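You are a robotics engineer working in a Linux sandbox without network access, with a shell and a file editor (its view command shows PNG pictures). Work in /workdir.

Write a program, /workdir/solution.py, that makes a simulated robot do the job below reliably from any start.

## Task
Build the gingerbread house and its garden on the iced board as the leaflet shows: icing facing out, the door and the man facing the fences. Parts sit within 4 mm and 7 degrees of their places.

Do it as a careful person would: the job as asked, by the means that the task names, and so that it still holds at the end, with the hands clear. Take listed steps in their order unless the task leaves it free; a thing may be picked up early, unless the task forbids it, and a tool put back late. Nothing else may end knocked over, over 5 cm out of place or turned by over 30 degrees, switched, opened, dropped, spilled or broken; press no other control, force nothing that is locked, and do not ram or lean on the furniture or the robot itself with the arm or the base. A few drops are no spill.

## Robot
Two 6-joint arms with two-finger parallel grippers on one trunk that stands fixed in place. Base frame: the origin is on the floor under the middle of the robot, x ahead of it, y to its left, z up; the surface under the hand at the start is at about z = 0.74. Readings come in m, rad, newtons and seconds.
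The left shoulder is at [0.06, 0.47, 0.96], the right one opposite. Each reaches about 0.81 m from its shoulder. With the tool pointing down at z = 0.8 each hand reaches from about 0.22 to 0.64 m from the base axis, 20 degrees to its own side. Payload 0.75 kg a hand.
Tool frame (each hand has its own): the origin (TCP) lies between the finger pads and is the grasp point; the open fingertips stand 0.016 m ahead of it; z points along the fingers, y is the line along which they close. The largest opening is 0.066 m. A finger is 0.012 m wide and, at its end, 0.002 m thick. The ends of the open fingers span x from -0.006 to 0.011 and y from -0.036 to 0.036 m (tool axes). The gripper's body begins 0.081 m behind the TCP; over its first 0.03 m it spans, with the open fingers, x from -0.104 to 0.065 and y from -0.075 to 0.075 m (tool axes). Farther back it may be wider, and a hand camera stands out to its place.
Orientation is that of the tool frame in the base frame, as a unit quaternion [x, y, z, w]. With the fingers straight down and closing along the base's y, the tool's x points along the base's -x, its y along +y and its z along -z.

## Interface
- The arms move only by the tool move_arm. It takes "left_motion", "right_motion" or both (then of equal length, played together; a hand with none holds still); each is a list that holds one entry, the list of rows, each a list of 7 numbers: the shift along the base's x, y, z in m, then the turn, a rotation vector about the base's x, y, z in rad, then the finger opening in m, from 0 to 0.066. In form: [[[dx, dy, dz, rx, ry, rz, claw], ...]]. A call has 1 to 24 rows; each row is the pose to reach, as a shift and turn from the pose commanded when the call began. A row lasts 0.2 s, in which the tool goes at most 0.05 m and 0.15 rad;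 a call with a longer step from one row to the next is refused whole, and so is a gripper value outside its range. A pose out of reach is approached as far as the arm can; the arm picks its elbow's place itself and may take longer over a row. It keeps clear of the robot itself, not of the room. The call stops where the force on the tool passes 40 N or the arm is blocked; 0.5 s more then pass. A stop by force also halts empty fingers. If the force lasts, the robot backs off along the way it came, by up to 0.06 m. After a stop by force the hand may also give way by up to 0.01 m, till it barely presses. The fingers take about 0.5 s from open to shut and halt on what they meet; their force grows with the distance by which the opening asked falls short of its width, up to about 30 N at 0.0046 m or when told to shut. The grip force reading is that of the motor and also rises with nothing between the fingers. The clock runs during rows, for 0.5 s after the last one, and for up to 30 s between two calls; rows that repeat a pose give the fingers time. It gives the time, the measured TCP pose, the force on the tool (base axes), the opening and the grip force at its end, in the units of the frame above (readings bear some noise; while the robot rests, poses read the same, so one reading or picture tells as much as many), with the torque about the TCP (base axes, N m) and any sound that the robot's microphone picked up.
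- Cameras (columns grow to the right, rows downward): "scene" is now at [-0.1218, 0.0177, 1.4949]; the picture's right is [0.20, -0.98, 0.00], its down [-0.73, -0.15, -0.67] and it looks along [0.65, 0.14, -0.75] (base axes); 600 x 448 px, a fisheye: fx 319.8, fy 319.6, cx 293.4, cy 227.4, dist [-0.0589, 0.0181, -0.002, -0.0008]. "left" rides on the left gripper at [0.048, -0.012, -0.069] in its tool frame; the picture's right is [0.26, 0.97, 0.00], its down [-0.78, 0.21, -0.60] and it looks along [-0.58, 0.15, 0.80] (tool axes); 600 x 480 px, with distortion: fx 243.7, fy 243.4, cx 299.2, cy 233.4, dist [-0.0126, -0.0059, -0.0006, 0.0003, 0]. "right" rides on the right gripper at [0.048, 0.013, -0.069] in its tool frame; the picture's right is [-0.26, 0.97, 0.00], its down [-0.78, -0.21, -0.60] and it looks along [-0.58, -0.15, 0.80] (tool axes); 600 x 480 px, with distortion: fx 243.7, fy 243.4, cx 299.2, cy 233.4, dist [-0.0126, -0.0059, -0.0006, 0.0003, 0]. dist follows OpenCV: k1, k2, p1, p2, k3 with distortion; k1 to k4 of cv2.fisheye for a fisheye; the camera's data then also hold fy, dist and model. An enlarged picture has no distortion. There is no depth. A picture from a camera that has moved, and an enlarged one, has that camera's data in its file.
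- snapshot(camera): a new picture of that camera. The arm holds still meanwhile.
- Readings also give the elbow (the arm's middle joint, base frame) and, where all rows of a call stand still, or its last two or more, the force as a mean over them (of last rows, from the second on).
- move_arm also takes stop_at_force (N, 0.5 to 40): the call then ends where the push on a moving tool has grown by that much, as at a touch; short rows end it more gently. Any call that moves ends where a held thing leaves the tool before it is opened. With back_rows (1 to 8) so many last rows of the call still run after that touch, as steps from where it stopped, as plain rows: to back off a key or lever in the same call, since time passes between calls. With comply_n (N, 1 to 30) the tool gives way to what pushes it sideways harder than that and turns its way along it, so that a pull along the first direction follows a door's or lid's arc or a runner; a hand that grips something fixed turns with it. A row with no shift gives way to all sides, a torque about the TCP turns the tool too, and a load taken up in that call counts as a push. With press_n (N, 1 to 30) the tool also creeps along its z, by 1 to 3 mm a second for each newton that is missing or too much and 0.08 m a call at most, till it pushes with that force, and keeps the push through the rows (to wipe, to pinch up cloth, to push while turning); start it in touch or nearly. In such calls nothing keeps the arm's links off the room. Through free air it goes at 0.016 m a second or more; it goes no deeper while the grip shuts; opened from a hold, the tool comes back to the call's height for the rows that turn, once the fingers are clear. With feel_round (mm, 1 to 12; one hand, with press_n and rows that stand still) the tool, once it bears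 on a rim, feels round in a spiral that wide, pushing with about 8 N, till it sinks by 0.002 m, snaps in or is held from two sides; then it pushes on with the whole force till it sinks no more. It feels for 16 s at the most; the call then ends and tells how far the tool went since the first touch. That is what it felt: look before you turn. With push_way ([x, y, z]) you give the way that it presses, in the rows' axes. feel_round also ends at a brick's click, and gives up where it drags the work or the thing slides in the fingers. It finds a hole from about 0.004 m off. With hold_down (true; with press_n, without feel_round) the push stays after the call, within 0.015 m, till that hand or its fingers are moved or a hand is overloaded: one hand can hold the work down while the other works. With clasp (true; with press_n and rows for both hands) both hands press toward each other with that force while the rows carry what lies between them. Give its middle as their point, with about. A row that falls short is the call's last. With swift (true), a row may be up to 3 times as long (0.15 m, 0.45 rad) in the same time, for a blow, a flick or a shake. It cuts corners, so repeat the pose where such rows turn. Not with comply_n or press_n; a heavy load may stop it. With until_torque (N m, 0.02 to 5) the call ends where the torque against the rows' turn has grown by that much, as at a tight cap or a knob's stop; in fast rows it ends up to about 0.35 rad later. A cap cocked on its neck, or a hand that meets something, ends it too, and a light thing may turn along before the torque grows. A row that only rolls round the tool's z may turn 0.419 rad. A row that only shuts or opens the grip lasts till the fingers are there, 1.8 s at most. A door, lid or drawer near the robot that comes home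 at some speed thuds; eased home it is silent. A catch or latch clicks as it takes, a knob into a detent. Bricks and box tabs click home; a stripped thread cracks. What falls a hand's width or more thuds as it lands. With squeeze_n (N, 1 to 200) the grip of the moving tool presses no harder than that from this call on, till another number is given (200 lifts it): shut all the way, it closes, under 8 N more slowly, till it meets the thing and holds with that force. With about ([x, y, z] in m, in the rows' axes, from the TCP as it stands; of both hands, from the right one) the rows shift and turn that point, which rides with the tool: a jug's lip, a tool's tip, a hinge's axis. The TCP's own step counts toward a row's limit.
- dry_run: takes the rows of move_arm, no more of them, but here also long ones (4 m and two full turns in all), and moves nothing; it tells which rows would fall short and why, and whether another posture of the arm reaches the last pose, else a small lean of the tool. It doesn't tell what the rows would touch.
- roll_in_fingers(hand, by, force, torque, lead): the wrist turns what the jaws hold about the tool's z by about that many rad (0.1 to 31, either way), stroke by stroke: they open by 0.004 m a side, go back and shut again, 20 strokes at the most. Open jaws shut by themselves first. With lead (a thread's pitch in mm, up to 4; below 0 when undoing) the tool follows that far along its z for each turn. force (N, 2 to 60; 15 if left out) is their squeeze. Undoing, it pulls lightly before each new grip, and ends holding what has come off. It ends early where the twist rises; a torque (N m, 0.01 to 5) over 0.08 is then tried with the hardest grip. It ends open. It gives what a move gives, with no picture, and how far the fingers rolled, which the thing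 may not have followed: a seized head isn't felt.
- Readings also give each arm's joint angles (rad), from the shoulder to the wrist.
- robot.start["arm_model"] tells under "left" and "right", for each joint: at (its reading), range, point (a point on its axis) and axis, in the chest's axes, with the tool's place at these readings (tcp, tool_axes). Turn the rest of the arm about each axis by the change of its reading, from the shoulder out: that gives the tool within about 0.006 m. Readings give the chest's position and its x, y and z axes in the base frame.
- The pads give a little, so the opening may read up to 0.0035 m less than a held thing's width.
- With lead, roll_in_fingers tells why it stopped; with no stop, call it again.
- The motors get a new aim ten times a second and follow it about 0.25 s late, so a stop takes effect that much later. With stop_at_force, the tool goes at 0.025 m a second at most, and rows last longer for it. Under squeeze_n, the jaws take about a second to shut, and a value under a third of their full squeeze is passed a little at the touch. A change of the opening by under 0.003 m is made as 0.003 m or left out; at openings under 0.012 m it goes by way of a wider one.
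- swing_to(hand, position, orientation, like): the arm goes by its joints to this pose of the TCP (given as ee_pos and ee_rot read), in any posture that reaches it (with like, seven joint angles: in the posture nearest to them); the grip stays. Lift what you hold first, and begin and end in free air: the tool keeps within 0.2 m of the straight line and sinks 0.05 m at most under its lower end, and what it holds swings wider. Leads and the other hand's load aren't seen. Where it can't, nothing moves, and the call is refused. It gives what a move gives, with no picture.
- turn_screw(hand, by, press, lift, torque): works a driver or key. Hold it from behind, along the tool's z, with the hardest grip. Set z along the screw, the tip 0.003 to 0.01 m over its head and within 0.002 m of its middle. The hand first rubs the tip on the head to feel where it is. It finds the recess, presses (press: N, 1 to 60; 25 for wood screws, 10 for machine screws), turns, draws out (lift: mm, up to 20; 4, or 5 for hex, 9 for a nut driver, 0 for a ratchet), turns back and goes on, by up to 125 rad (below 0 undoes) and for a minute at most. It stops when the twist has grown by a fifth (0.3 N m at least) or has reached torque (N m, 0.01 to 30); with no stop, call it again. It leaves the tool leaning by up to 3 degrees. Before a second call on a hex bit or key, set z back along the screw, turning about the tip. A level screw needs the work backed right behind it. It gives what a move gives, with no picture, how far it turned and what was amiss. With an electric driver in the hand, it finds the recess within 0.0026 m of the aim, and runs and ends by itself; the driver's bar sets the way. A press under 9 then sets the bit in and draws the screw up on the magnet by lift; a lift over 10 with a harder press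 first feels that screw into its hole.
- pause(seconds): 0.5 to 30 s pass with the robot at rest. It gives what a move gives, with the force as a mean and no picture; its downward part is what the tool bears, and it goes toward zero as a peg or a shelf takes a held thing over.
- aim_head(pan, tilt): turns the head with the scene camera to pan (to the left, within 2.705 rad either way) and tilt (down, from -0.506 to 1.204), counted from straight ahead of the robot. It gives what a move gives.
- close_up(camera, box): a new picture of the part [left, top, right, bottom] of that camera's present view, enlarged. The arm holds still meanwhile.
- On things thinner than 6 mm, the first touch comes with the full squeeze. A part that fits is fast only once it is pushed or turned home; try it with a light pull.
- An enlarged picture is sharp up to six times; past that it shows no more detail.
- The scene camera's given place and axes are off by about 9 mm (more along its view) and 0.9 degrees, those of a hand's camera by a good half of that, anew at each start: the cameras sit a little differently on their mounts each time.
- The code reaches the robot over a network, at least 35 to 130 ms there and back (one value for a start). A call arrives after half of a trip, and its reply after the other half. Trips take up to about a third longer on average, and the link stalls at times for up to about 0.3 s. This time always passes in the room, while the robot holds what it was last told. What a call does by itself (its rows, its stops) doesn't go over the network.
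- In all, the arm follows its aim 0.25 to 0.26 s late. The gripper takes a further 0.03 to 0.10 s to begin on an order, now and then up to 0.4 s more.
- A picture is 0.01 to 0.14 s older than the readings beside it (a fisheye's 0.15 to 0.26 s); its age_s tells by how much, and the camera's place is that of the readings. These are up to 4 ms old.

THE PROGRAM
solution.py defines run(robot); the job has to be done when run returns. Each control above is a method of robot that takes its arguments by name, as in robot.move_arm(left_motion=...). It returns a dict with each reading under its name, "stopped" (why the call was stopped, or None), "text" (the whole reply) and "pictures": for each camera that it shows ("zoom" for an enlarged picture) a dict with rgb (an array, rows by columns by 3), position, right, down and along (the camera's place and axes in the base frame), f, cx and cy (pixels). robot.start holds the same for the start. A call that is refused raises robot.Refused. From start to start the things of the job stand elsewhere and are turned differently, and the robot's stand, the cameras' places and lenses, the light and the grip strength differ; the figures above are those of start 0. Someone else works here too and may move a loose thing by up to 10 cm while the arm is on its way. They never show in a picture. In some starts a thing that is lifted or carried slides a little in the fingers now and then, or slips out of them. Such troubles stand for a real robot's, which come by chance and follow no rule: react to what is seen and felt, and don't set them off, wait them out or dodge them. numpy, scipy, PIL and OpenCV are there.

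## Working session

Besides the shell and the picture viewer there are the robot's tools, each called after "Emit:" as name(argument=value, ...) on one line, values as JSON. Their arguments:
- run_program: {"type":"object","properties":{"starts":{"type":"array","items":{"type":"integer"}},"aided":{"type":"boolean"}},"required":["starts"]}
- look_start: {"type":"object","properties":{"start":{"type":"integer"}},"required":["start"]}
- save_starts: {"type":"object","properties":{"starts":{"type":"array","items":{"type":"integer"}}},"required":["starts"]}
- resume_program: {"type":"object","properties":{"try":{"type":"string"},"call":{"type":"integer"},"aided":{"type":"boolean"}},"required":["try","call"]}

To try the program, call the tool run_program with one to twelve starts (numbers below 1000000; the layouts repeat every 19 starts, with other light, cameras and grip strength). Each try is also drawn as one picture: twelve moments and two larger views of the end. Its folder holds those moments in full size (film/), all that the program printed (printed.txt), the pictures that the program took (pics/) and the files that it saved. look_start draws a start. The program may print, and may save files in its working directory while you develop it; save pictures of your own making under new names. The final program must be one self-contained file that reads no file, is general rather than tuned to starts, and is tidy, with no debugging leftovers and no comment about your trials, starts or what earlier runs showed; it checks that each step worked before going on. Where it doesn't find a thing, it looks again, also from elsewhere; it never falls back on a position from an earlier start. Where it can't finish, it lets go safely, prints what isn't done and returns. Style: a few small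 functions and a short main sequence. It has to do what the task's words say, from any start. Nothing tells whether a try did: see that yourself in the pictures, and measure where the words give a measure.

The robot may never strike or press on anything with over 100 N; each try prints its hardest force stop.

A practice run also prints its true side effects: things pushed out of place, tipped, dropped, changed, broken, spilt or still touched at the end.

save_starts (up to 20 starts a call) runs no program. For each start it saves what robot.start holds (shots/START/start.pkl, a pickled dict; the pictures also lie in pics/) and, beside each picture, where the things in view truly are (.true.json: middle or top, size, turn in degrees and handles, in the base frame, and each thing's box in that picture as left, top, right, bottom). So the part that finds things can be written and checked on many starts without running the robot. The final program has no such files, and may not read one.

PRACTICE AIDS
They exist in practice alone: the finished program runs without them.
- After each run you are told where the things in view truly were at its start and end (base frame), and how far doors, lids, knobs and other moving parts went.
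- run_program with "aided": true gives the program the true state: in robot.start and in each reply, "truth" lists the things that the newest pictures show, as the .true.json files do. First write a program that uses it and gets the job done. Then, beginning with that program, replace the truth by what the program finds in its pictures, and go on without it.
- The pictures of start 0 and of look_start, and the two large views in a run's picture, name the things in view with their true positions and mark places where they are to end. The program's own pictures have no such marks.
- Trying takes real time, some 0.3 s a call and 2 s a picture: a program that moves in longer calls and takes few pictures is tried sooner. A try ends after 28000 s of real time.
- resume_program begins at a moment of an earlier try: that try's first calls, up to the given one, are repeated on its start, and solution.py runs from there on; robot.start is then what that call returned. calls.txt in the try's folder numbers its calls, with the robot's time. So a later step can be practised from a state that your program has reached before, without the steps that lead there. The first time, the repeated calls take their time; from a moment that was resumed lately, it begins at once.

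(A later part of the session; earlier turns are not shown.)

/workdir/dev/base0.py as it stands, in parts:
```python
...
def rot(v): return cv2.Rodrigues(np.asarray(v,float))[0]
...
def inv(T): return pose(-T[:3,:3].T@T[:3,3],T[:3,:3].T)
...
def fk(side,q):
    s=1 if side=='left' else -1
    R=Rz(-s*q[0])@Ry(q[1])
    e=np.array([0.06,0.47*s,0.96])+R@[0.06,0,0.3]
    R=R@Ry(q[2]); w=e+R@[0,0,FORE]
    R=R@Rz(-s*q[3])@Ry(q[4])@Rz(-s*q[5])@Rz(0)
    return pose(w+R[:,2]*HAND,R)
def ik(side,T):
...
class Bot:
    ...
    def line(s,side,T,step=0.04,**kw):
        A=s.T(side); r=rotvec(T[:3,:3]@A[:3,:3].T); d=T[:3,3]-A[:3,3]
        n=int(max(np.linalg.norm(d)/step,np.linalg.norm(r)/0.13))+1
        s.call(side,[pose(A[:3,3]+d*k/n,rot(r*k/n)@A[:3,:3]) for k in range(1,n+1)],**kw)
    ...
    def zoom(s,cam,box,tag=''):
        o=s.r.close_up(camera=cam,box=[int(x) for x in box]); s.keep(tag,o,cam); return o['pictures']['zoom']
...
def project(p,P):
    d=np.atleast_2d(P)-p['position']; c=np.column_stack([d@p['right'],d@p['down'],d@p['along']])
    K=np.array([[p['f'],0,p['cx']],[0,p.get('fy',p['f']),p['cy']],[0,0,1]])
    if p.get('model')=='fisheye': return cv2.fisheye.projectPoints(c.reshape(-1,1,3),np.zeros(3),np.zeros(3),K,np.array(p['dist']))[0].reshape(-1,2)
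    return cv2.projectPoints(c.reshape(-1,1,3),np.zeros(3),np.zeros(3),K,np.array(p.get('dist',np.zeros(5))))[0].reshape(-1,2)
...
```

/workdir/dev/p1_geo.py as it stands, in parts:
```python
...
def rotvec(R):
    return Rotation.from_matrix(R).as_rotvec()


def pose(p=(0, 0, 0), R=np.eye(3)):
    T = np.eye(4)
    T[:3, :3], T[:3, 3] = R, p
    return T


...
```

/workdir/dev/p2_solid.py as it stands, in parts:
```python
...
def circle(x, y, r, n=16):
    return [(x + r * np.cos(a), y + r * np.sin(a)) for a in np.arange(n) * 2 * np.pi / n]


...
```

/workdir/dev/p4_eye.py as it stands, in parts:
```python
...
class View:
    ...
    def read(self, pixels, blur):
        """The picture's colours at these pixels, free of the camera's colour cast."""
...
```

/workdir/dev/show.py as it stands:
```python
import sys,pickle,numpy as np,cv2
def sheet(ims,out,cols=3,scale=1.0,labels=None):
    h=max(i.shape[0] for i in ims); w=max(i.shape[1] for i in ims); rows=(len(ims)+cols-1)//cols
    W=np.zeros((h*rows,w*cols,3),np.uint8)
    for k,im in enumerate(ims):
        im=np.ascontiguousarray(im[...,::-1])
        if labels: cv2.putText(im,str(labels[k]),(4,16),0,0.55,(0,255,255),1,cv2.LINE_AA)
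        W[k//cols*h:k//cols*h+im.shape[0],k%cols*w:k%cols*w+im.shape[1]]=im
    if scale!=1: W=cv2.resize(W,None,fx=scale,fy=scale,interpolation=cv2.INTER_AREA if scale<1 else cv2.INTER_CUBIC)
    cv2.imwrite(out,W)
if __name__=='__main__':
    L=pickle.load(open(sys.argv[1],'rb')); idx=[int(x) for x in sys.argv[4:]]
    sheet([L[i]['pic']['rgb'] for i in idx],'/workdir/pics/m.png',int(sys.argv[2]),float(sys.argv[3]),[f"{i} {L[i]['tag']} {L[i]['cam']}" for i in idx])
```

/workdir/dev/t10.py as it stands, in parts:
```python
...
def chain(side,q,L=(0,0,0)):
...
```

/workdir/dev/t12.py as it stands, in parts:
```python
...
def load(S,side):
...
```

```bash
cd /workdir/dev; cat > t14.py <<'EOF'
from t10 import *
def jac(side,q):
    T=fk(side,q); return np.array([np.r_[(fk(side,q+d)[:3,3]-T[:3,3]),rotvec(fk(side,q+d)[:3,:3]@T[:3,:3].T)]/1e-5 for d in np.eye(6)*1e-5]).T
ser=[]; diffs=[]
for S,side,end in((13,'left',999),(4,'left',999),(8,'left',999),(8,'right',999),(12,'right',999),(13,'right',250),(4,'right',190),(12,'left',51)):
    calls,st=pickle.load(open(f'/workdir/runs/006_start{S}/calls.pkl','rb'))
    M=lambda o:pose(o[side+'_ee_pos'],Rotation.from_quat(o[side+'_ee_rot']).as_matrix())
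    C=M(st); pre=[]; k=0
    for kw,o,n in calls[:end]:
        if side+'_motion' in kw:
            rows=np.array(kw[side+'_motion'][0]); Cs=[pose(C[:3,3]+r[:3],rot(r[3:6])@C[:3,:3]) for r in rows]; C=Cs[-1]; k+=1
            qs=[q for q in (ik(side,c) for c in Cs[-6:]) if q is not None]
            qm=np.delete(o[side+'_joint angles'],2); diffs.append(np.r_[M(o)[:3,3]-fk(side,qm)[:3,3],np.array(o['chest position'])-[0,0,.96]])
            if k<(22 if side=='left' else 14) or not qs: continue
            J=jac(side,qs[-1]); B=np.eye(6); B[3:,3:]=C[:3,:3]
            pre.append((np.array(qs),qm,np.linalg.inv(J)@B,chain(side,qm)[1],J,qm[4]>0.45 and qm[2]>0.7 and len(rows)<24,len(rows)))
    ser.append(pre)
diffs=np.array(diffs)*1e3; print(diffs.mean(0),diffs.std(0),np.corrcoef(diffs.T)[:3,3:])
def sim(x):
    w,sag,wl=x[:6],x[6:12],x[12:18]; out=[]
    for k,pre in enumerate(ser):
        q=pre[0][1]; off=x[18+6*k:24+6*k]
        for qs,qm,JB,tau,J,ok,n in pre:
            ww=w+wl*np.abs(tau); q0=q
            for c in qs:
                c=c+JB@off+sag*tau; q=np.clip(q,c-ww,c+ww)
            if ok: out.append(np.r_[qm-q,J@(qm-q),c-qm,qm-q0,ww,n])
            q=qm
    return np.array(out)
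sc=np.r_[[.01]*6,[.01]*6,[.001]*6,([.008]*3+[.02]*3)*len(ser)]
x0=np.r_[np.radians([.13,.35,.3,.2,.2,.2,0,.15,.1,.6,.35,.1,0,.06,.02,0,0,0]),[0,0,.008,0,-.015,0]*len(ser)]
sol=least_squares(lambda x:np.r_[(sim(x)[:,6:12]/([.0007]*3+[.002]*3)).ravel(),(x-x0)/sc],x0,x_scale=sc,loss='soft_l1',max_nfev=15)
x=sol.x; e=sim(x)
print('w',x[:6]*57.3,'sag',x[6:12]*57.3,'wl',x[12:18]*57.3); print(x[18:].reshape(-1,6)*([1e3]*3+[57.3]*3))
print(e[:,:6].std(0)*57.3,e[:,6:9].std(0)*1e3,e[:,9:12].std(0)*57.3)
im=np.full((800,1500,3),255,np.uint8)
for j in range(6):
    ox,oy=250+500*(j%3),200+400*(j//3); cv2.line(im,(ox-240,oy),(ox+240,oy),(0,0,0)); cv2.line(im,(ox,oy-190),(ox,oy+190),(0,0,0))
    for v in(-1,-.5,.5,1): cv2.line(im,(ox-240,oy+int(v*140)),(ox+240,oy+int(v*140)),(200,200,200)); cv2.line(im,(ox+int(v*200),oy-190),(ox+int(v*200),oy+190),(200,200,200))
    for r in e: cv2.circle(im,(ox+int(np.clip(r[18+j]*57.3*100,-235,235)),oy-int(r[12+j]*57.3*140)),2,(255,0,0) if r[-1]==3 else (0,0,255) if r[-1]==1 else (0,160,0),-1)
cv2.imwrite('/workdir/pics/m.png',im)
EOF
timeout 500 python t14.py
```

```text
[-0.23  0.02  0.19 -0.01 -0.09 -0.01] [0.33 0.39 0.41 0.07 0.08 0.07] [[ 0.05  0.05  0.05]
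 [ 0.03 -0.08  0.03]
 [ 0.08  0.05  0.08]]
w [0.13 0.44 0.52 0.2  0.26 0.22] sag [-0.    0.16  0.09  0.68  0.31  0.66] wl [ 0.    0.06 -0.01  0.1  -0.01 -0.02]
[[ 0.36 -0.48  7.94  0.96 -0.68 -0.06]
 [ 0.61 -0.75  7.97  0.73 -0.79 -0.05]
 [-1.79  0.11  5.09  0.47 -0.9  -0.08]
 [-0.21 -0.49  9.36 -0.91 -0.68 -0.17]
 [ 1.1   0.62  8.25 -0.4  -1.16  0.06]
 [ 0.54  1.21  8.58 -0.87 -0.55  0.01]
 [-0.09  0.15  8.35 -1.   -0.61 -0.01]
 [ 0.5  -1.12 10.7   1.08 -0.75  0.  ]]
[0.12 0.16 0.39 0.3  0.33 0.36] [0.97 0.86 1.33] [0.17 0.18 0.17]
```

View /workdir/pics/m.png

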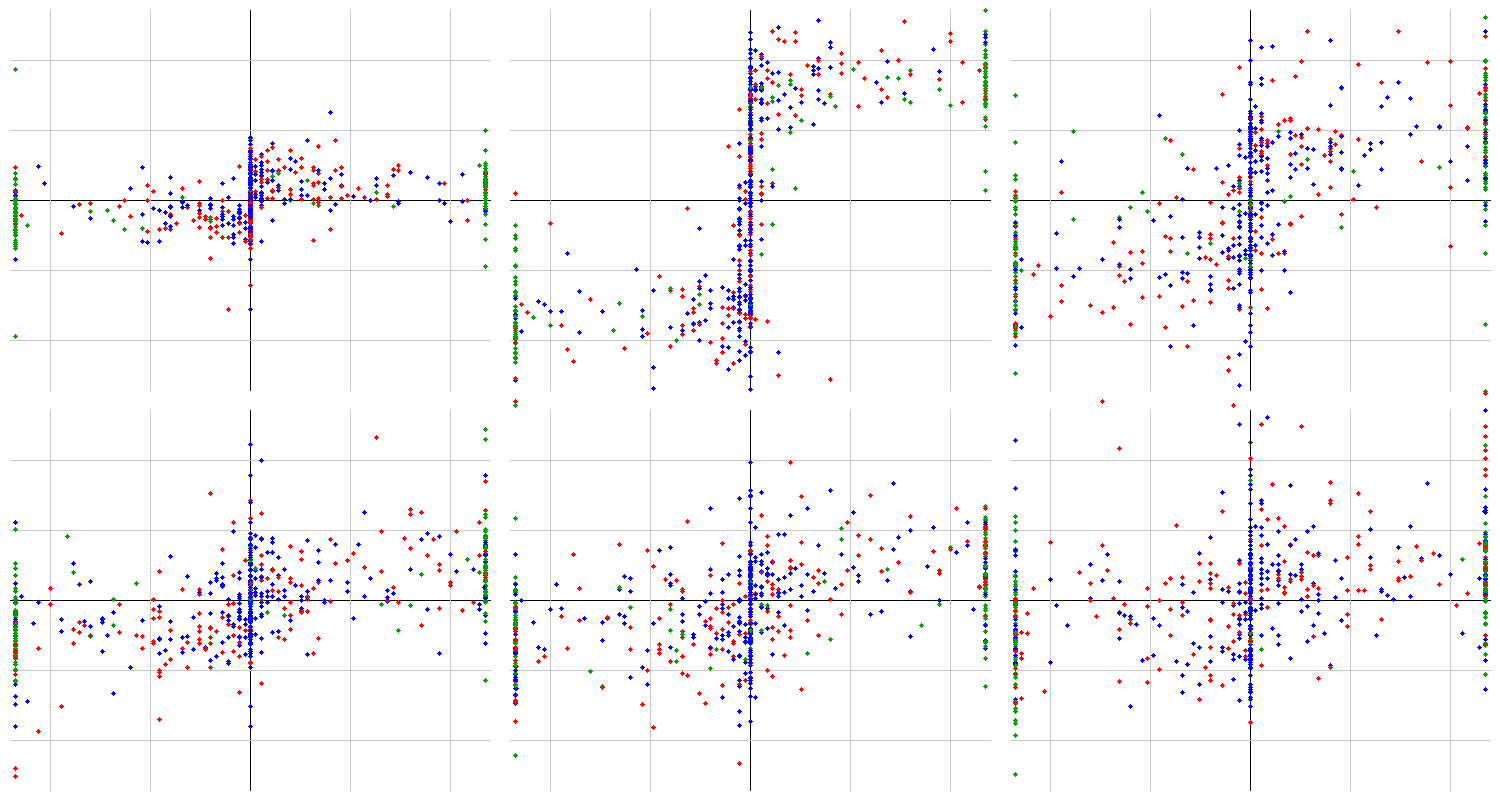

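```bash
cd /workdir/dev; ls ../runs/004_start24/ ../runs/004_start24/pics; grep -E "START|lollipop|board" ../lay.txt | awk '/START/{printf "\n%s ",$2} /board/{printf "B %s %s ",$3,$4} /lollipop/{printf "%s %s %s %s yaw %s tilt %s | ",$1,$3,$4,$5,$9,$10}'; echo; cat ../shots/5/pics/*scene.true.json | head -c 900
```

```text
../runs/004_start24/:
calls.txt
film
film.png
pics
printed.txt
solution.py
truth.pkl

../runs/004_start24/pics:
000_left.json
000_left.png
000_right.json
000_right.png
000_scene.json
000_scene.png
003_scene.json
003_scene.png
004_zoom.json
004_zoom.png
005_zoom.json
005_zoom.png
006_zoom.json
006_zoom.png
007_zoom.json
007_zoom.png
008_zoom.json
008_zoom.png
009_zoom.json
009_zoom.png
010_zoom.json
010_zoom.png

0 B [0.498, -0.078, red [0.799, -0.422, 0.748] yaw 64.0 tilt 81 | yellow [0.498, -0.486, 0.748] yaw 122.0 tilt 81 | 
1 B [0.462, -0.042, red [0.606, -0.315, 0.748] yaw 12.0 tilt 81 | yellow [0.57, -0.458, 0.748] yaw 170.0 tilt 81 | 
2 B [0.427, -0.148, red [0.313, -0.67, 0.748] yaw 20.0 tilt 81 | yellow [0.575, -0.637, 0.748] yaw -22.0 tilt 81 | 
3 B [0.462, -0.042, red [0.701, -0.452, 0.748] yaw 15.0 tilt 81 | yellow [0.426, -0.468, 0.772] yaw -110.0 tilt 139 | 
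4 B [0.462, 0.028, red [0.391, -0.166, 0.758] yaw 115.0 tilt 102 | yellow [0.367, -0.274, 0.772] yaw 169.0 tilt 139 | 
5 B [0.462, 0.028, red [0.337, -0.035, 0.748] yaw 141.0 tilt 81 | yellow [0.353, -0.364, 0.757] yaw 51.0 tilt 100 | 
6 B [0.462, 0.028, red [0.544, -0.345, 0.753] yaw 165.0 tilt 92 | yellow [0.317, -0.382, 0.748] yaw -20.0 tilt 81 | 
7 B [0.498, -0.007, red [0.349, -0.207, 0.748] yaw 16.0 tilt 81 | yellow [0.497, -0.449, 0.759] yaw 125.0 tilt 104 | 
8 B [0.392, 0.028, red [0.525, -0.063, 0.752] yaw 28.0 tilt 90 | yellow [0.211, -0.173, 0.748] yaw -180.0 tilt 81 | 
9 B [0.533, -0.042, red [0.436, -0.396, 0.754] yaw 41.0 tilt 94 | yellow [0.483, -0.219, 0.748] yaw -86.0 tilt 81 | 
10 B [0.462, -0.113, red [0.33, -0.262, 0.748] yaw 178.0 tilt 81 | yellow [0.491, -0.71, 0.748] yaw 20.0 tilt 81 | 
11 B [0.462, 0.028, red [0.666, -0.092, 0.748] yaw -7.0 tilt 81 | yellow [0.638, -0.365, 0.752] yaw 140.0 tilt 90 | 
12 B [0.392, -0.113, red [0.518, -0.166, 0.748] yaw -175.0 tilt 81 | yellow [0.519, -0.367, 0.753] yaw -137.0 tilt 92 | 
13 B [0.427, -0.007, red [0.592, -0.409, 0.748] yaw 136.0 tilt 81 | yellow [0.595, -0.19, 0.753] yaw 145.0 tilt 92 | 
14 B [0.462, -0.113, red [0.771, -0.345, 0.748] yaw 71.0 tilt 81 | yellow [0.646, -0.66, 0.748] yaw 21.0 tilt 81 | 
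15 B [0.427, -0.078, red [0.731, -0.502, 0.748] yaw 22.0 tilt 81 | yellow [0.38, -0.685, 0.752] yaw 27.0 tilt 90 | 
16 B [0.392, 0.028, red [0.588, -0.157, 0.748] yaw 156.0 tilt 81 | yellow [0.704, -0.34, 0.748] yaw 65.0 tilt 81 | 
17 B [0.462, 0.028, red [0.329, -0.32, 0.755] yaw 49.0 tilt 96 | yellow [0.466, -0.35, 0.756] yaw 2.0 tilt 97 | 
18 B [0.392, 0.028, red [0.285, -0.368, 0.748] yaw 127.0 tilt 81 | yellow [0.62, -0.427, 0.748] yaw 81.0 tilt 81 | 
{"time_s": 0.0, "things": [{"name": "iced board", "centre": [0.462, 0.028, 0.756], "size": [0.3, 0.224, 0.032], "yaw": -90.0, "tilt": 0, "foot_top_z": [0.74, 0.771], "box": [305, 296, 417, 384]}, {"name": "gingerbread door gable", "centre": [0.518, 0.263, 0.812], "size": [0.11, 0.01, 0.121], "yaw": -94.0, "tilt": 0, "foot_top_z": [0.751, 0.872], "box": [279, 278, 313, 309]}, {"name": "gingerbread window gable", "centre": [0.589, 0.258, 0.812], "size": [0.11, 0.008, 0.121], "yaw": -94.0, "tilt": 0, "foot_top_z": [0.751, 0.872], "box": [288, 264, 320, 295]}, {"name": "gingerbread side wall", "centre": [0.379, 0.273, 0.783], "size": [0.082, 0.008, 0.063], "yaw": -94.0, "tilt": 0, "foot_top_z": [0.751, 0.814], "box": [262, 320, 291, 341]}, {"name": "gingerbread side wall", "centre": [0.449, 0.268, 0.783], "size": [0.082, 0.008, 0.063], "yaw": -94.0, "tilt": 0, "foot_top_z": [0.751, 0.814], "
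```

```bash
cd /workdir/dev; cat > t15.py <<'EOF'
import json,glob,pickle,cv2,numpy as np
from show import sheet
ims=[];lab=[]
for S in(22,23,24,25,26,27,28,30):
    tr=pickle.load(open(f'/workdir/runs/004_start{S}/truth.pkl','rb'))
    if S==22: print(type(tr), len(tr))
    txt=open('/workdir/lay.txt').read().split('START ')[S-19+1]
    for name in('red lollipop','yellow lollipop'):
        P=np.array(eval(txt.split(name)[1].split(']')[0].strip()+']')); best=None
        for f in sorted(glob.glob(f'/workdir/runs/004_start{S}/pics/*zoom.json')):
            j=json.load(open(f)); d=P-j['position']; uv=np.array([d@j['right'],d@j['down']])/(d@j['along'])*j['f']+[j['cx'],j['cy']]
            im=cv2.imread(f[:-4]+'png')[...,::-1]
            m=min(uv[0],uv[1],im.shape[1]-uv[0],im.shape[0]-uv[1])
            if best is None or min(m,70)*j['f']>best[0]: best=(min(m,70)*j['f'],im,uv,j['f'])
        _,im,uv,f=best; h=int(f*0.09)
        ims.append(cv2.resize(cv2.getRectSubPix(np.ascontiguousarray(im),(2*h,2*h),tuple(uv)),(440,440),interpolation=cv2.INTER_CUBIC)); lab.append(f'{S-19} {name}')
sheet(ims,'/workdir/pics/m.png',4,1.0,lab)
EOF
timeout 100 python t15.py
```

```text
<class 'list'> 120
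```

View /workdir/pics/m.png

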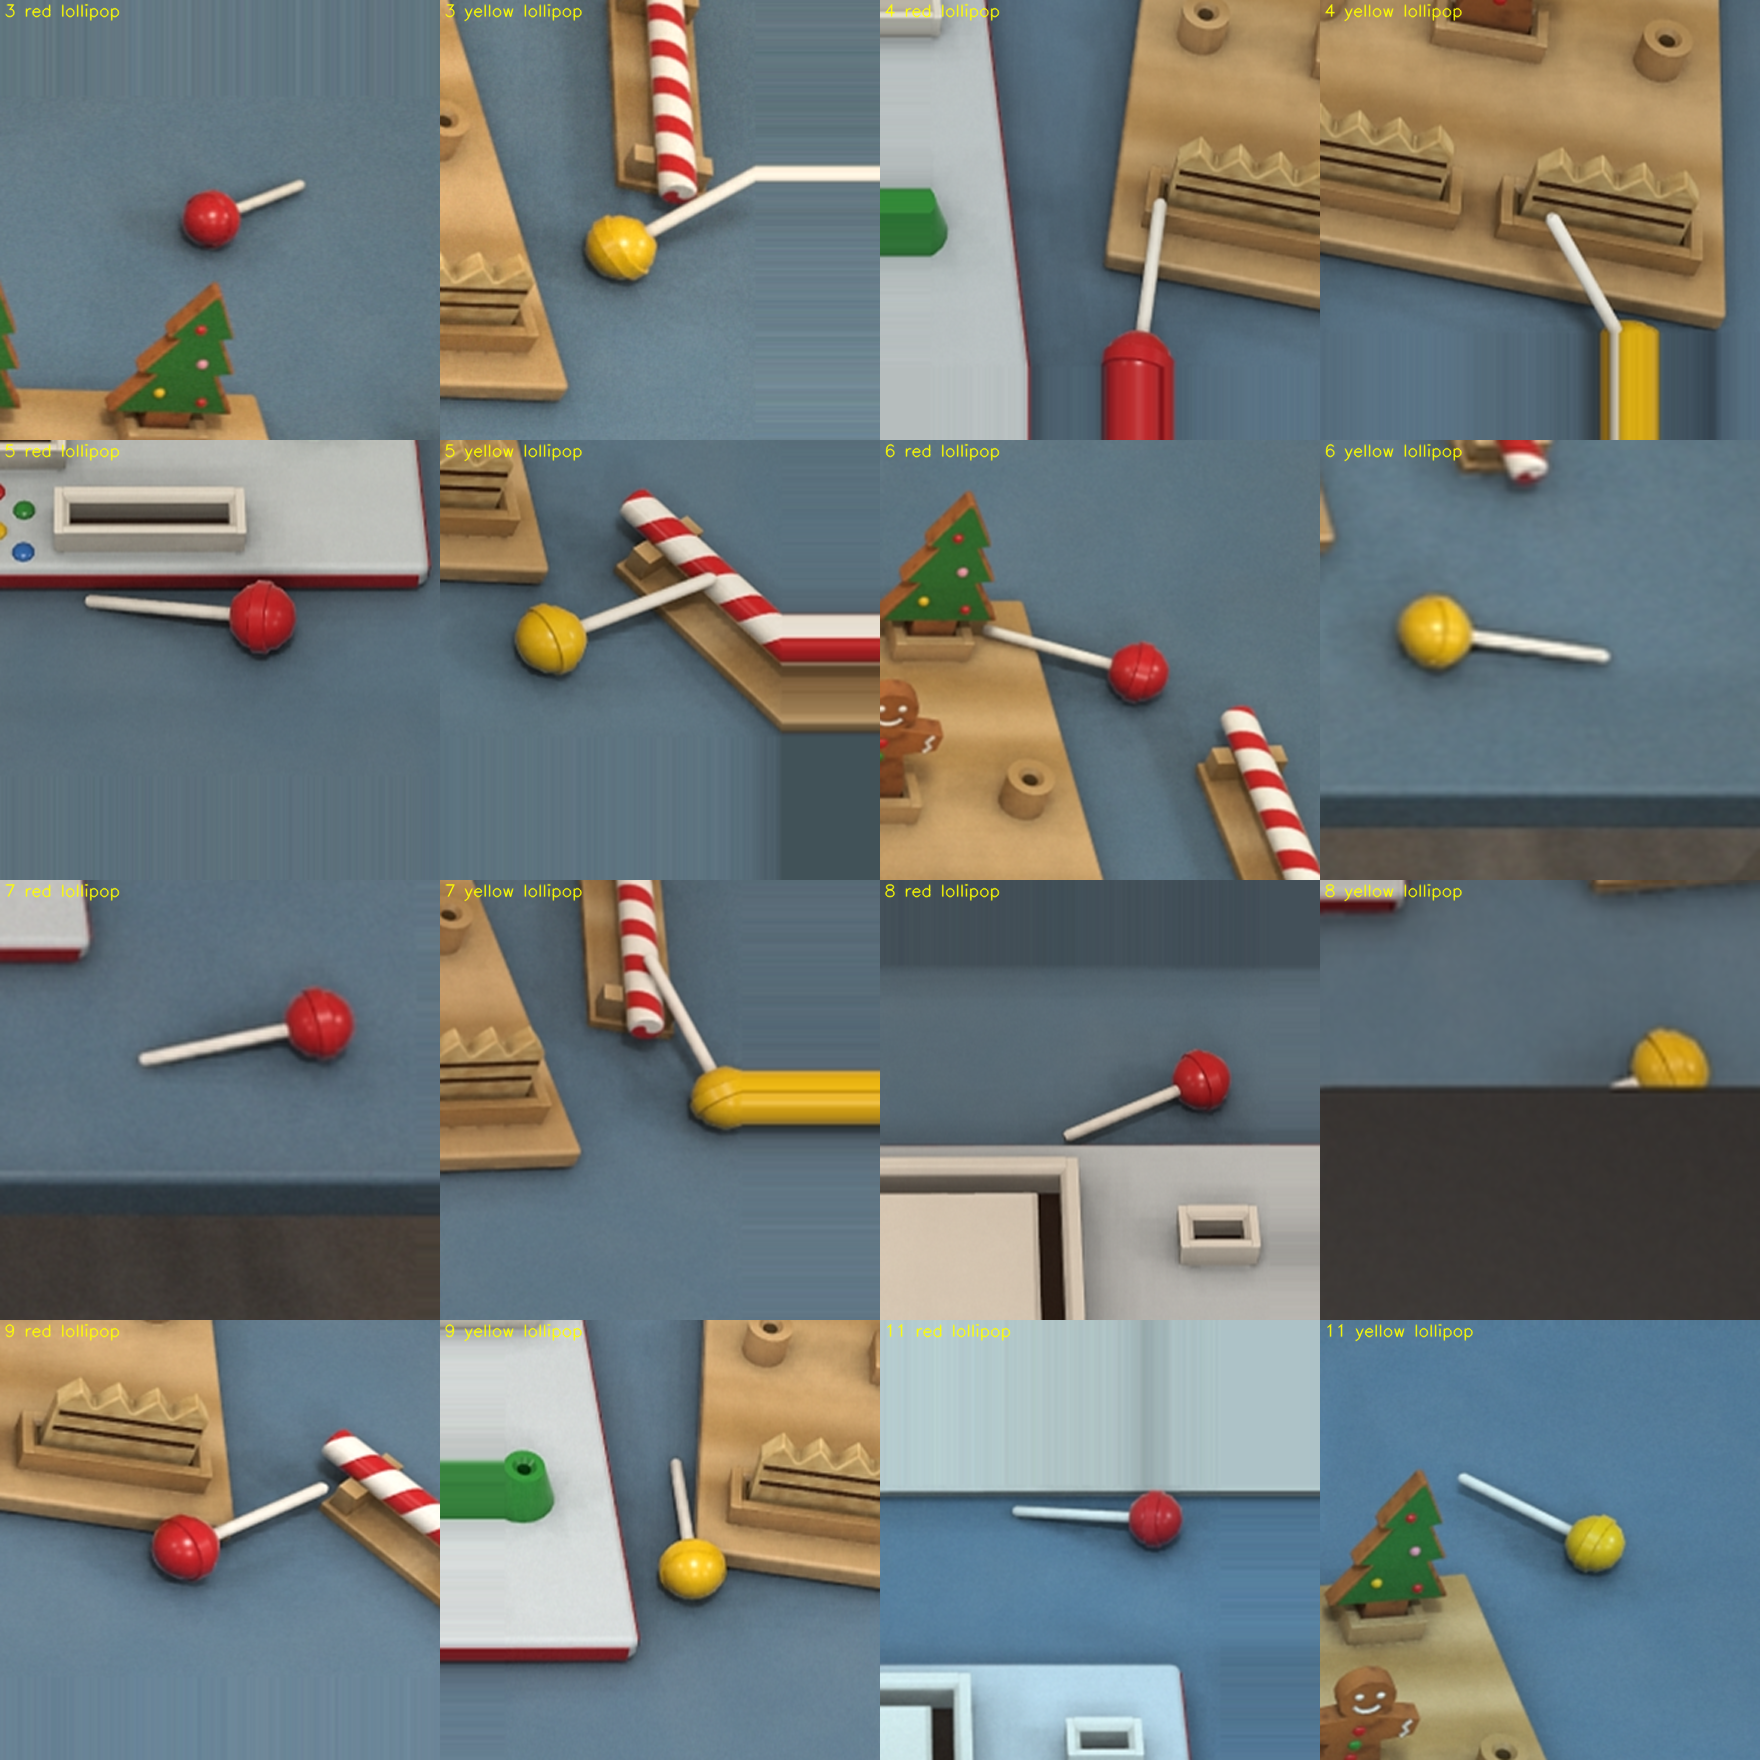

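```bash
cd /workdir/dev; cat > t16.py <<'EOF'
import json
from base0 import *
from show import sheet
ims=[]
txt=open('/workdir/lay.txt').read().split('START ')
for S in(19,21,26,27,28,30):
    f=f'/workdir/runs/004_start{S}/pics/003_scene'; j=json.load(open(f+'.json')); im=cv2.imread(f+'.png')[...,::-1]
    p={k:(np.array(v) if isinstance(v,list) else v) for k,v in j.items()}
    B=np.array(eval(txt[S-18].split('iced board')[1].split(']')[0].strip()+']'))
    ys=np.arange(0.9,-0.9,-0.002); xs=np.arange(1.2,0.0,-0.002)
    P=np.stack(np.broadcast_arrays(xs[:,None],ys[None],0.74),-1).reshape(-1,3)
    uv=project(p,P).reshape(len(xs),len(ys),2).astype(np.float32); r=cv2.remap(np.ascontiguousarray(im),uv,None,cv2.INTER_CUBIC)
    for x in np.arange(0.1,1.2,0.1): cv2.line(r,(0,int((1.2-x)*500)),(900,int((1.2-x)*500)),(255,255,0)); cv2.putText(r,f'{x:.1f}',(0,int((1.2-x)*500)),0,.4,(255,255,0))
    for y in np.arange(-0.8,0.9,0.1): cv2.line(r,(int((.9-y)*500),0),(int((.9-y)*500),600),(255,255,0)); cv2.putText(r,f'{y:.1f}',(int((.9-y)*500),595),0,.4,(255,255,0))
    cv2.circle(r,(int((.9-B[1])*500),int((1.2-B[0])*500)),4,(255,0,0),-1); ims.append(r); print(B)
sheet(ims,'/workdir/pics/m.png',2,1.0)
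EOF
timeout 100 python t16.py
```

```text
Traceback (most recent call last):
  File "/workdir/dev/t16.py", line 7, in <module>
    f=f'/workdir/runs/004_start{S}/pics/003_scene'; j=json.load(open(f+'.json')); im=cv2.imread(f+'.png')[...,::-1]
                                                                ~~~~^^^^^^^^^^^
FileNotFoundError: [Errno 2] No such file or directory: '/workdir/runs/004_start19/pics/003_scene.json'
```

View /workdir/pics/m.png

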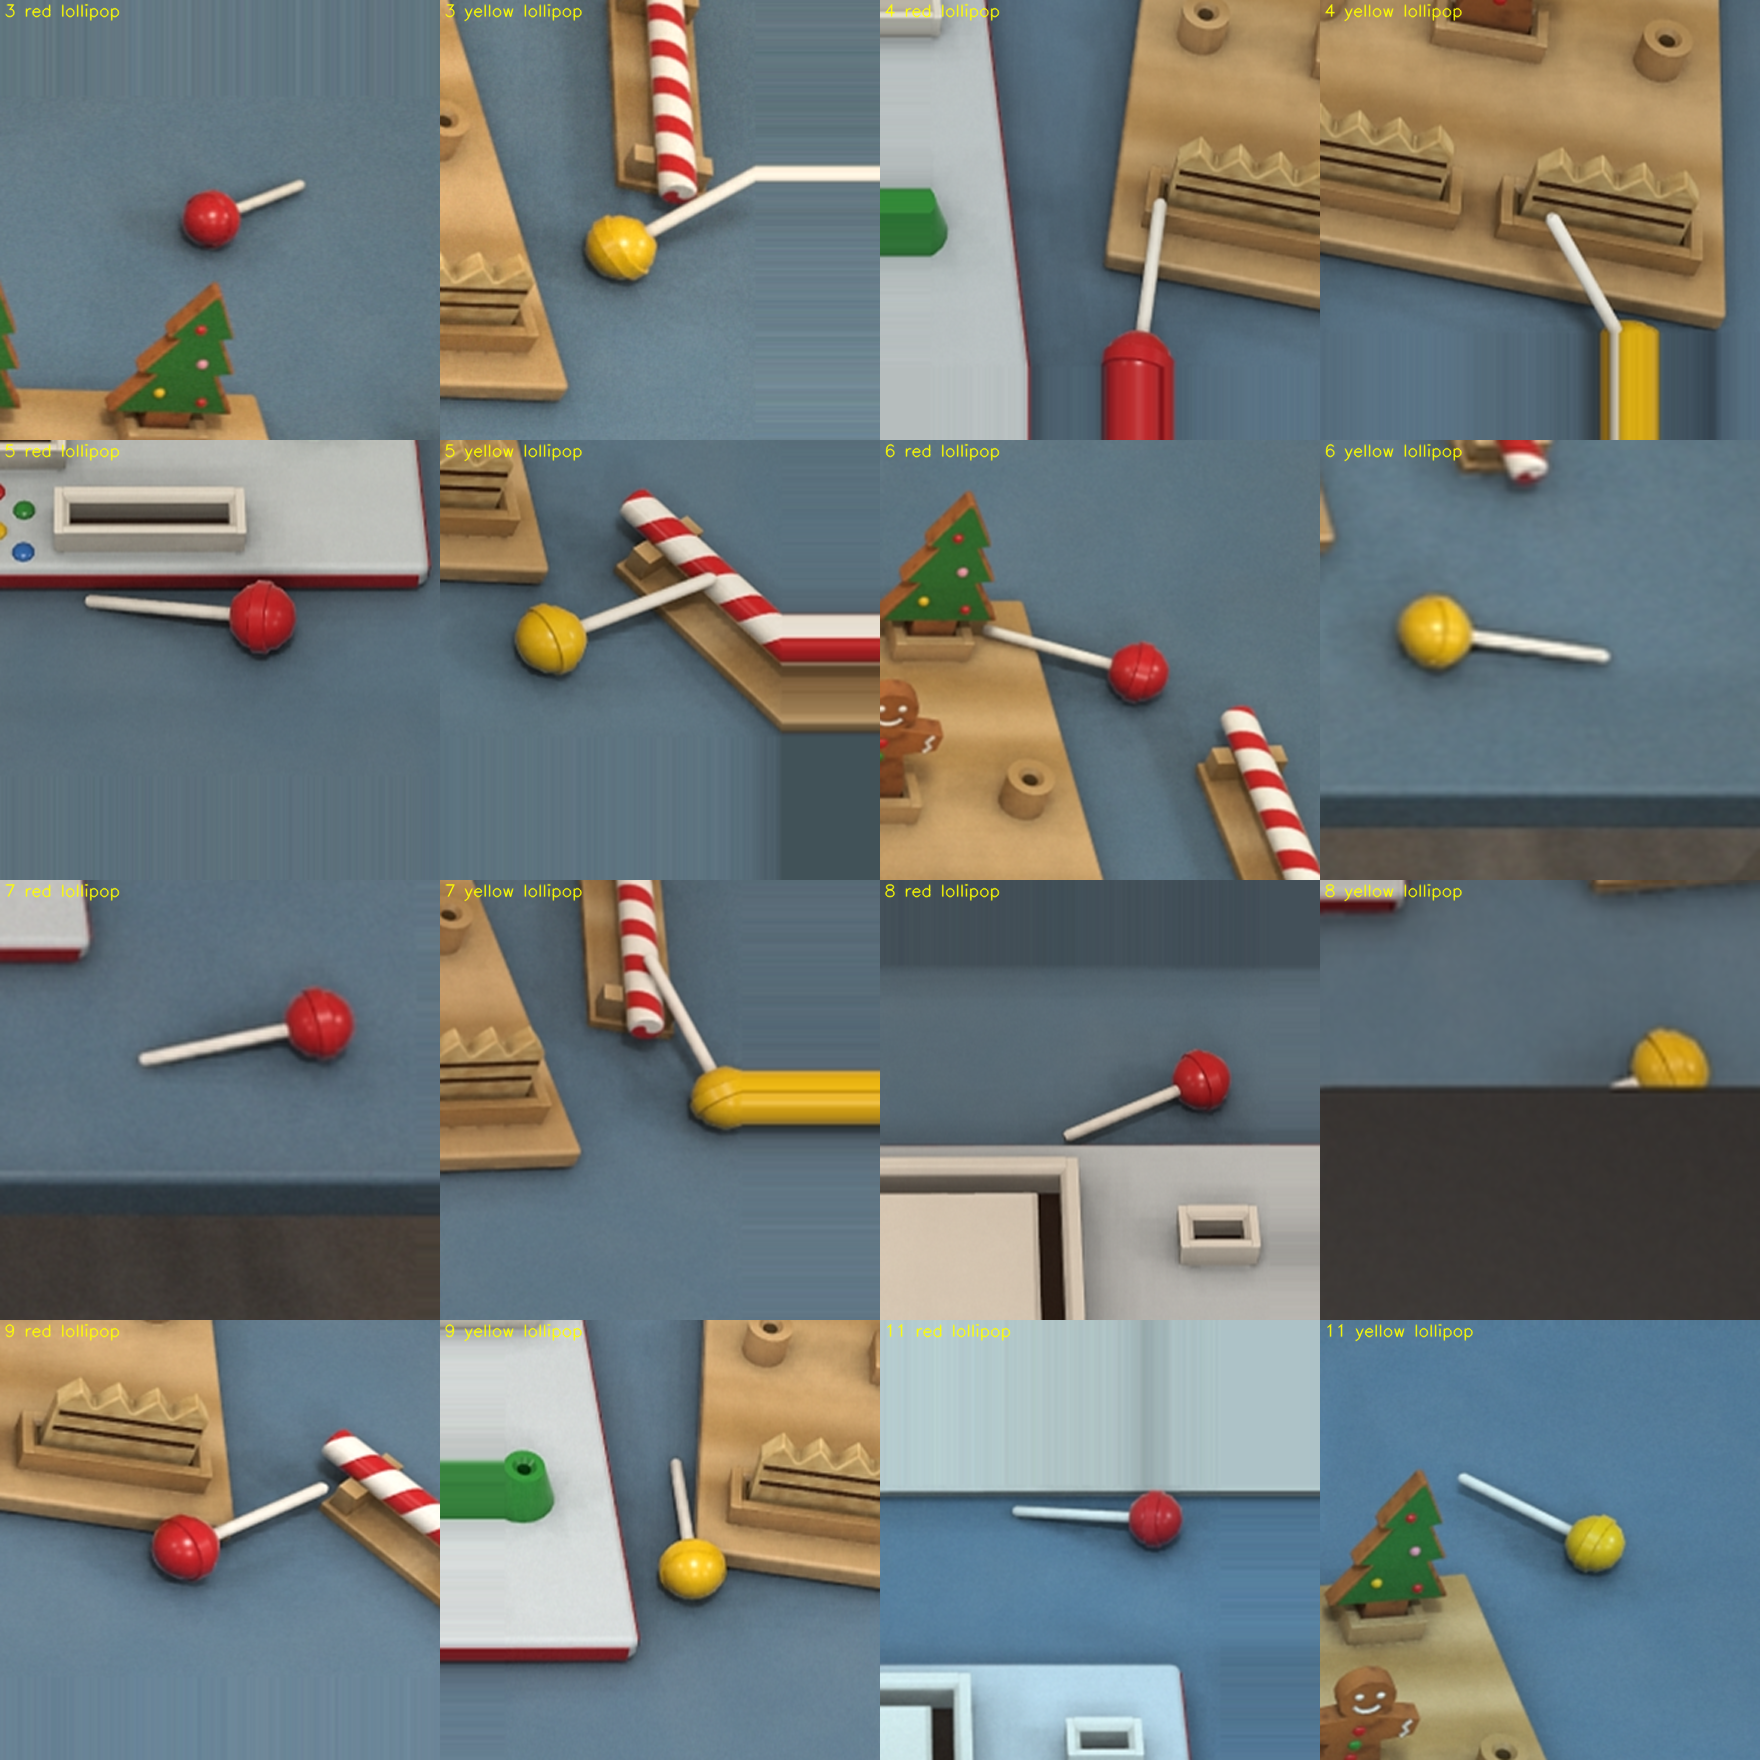

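```bash
cd /workdir/dev; sed -i "s#f=f'/workdir/runs/004_start{S}/pics/003_scene';#import glob; f=sorted(glob.glob(f'/workdir/runs/004_start{S}/pics/*_scene.json'))[-1][:-5];#; s#sheet(ims,'/workdir/pics/m.png',2,1.0)#sheet(ims,'/workdir/pics/m.png',2,0.85)#" t16.py; timeout 100 python t16.py && echo ok
```

```text
[ 0.498 -0.078  0.756]
[ 0.427 -0.148  0.756]
[ 0.498 -0.007  0.756]
[0.392 0.028 0.756]
[ 0.533 -0.042  0.756]
[0.462 0.028 0.756]
ok
```

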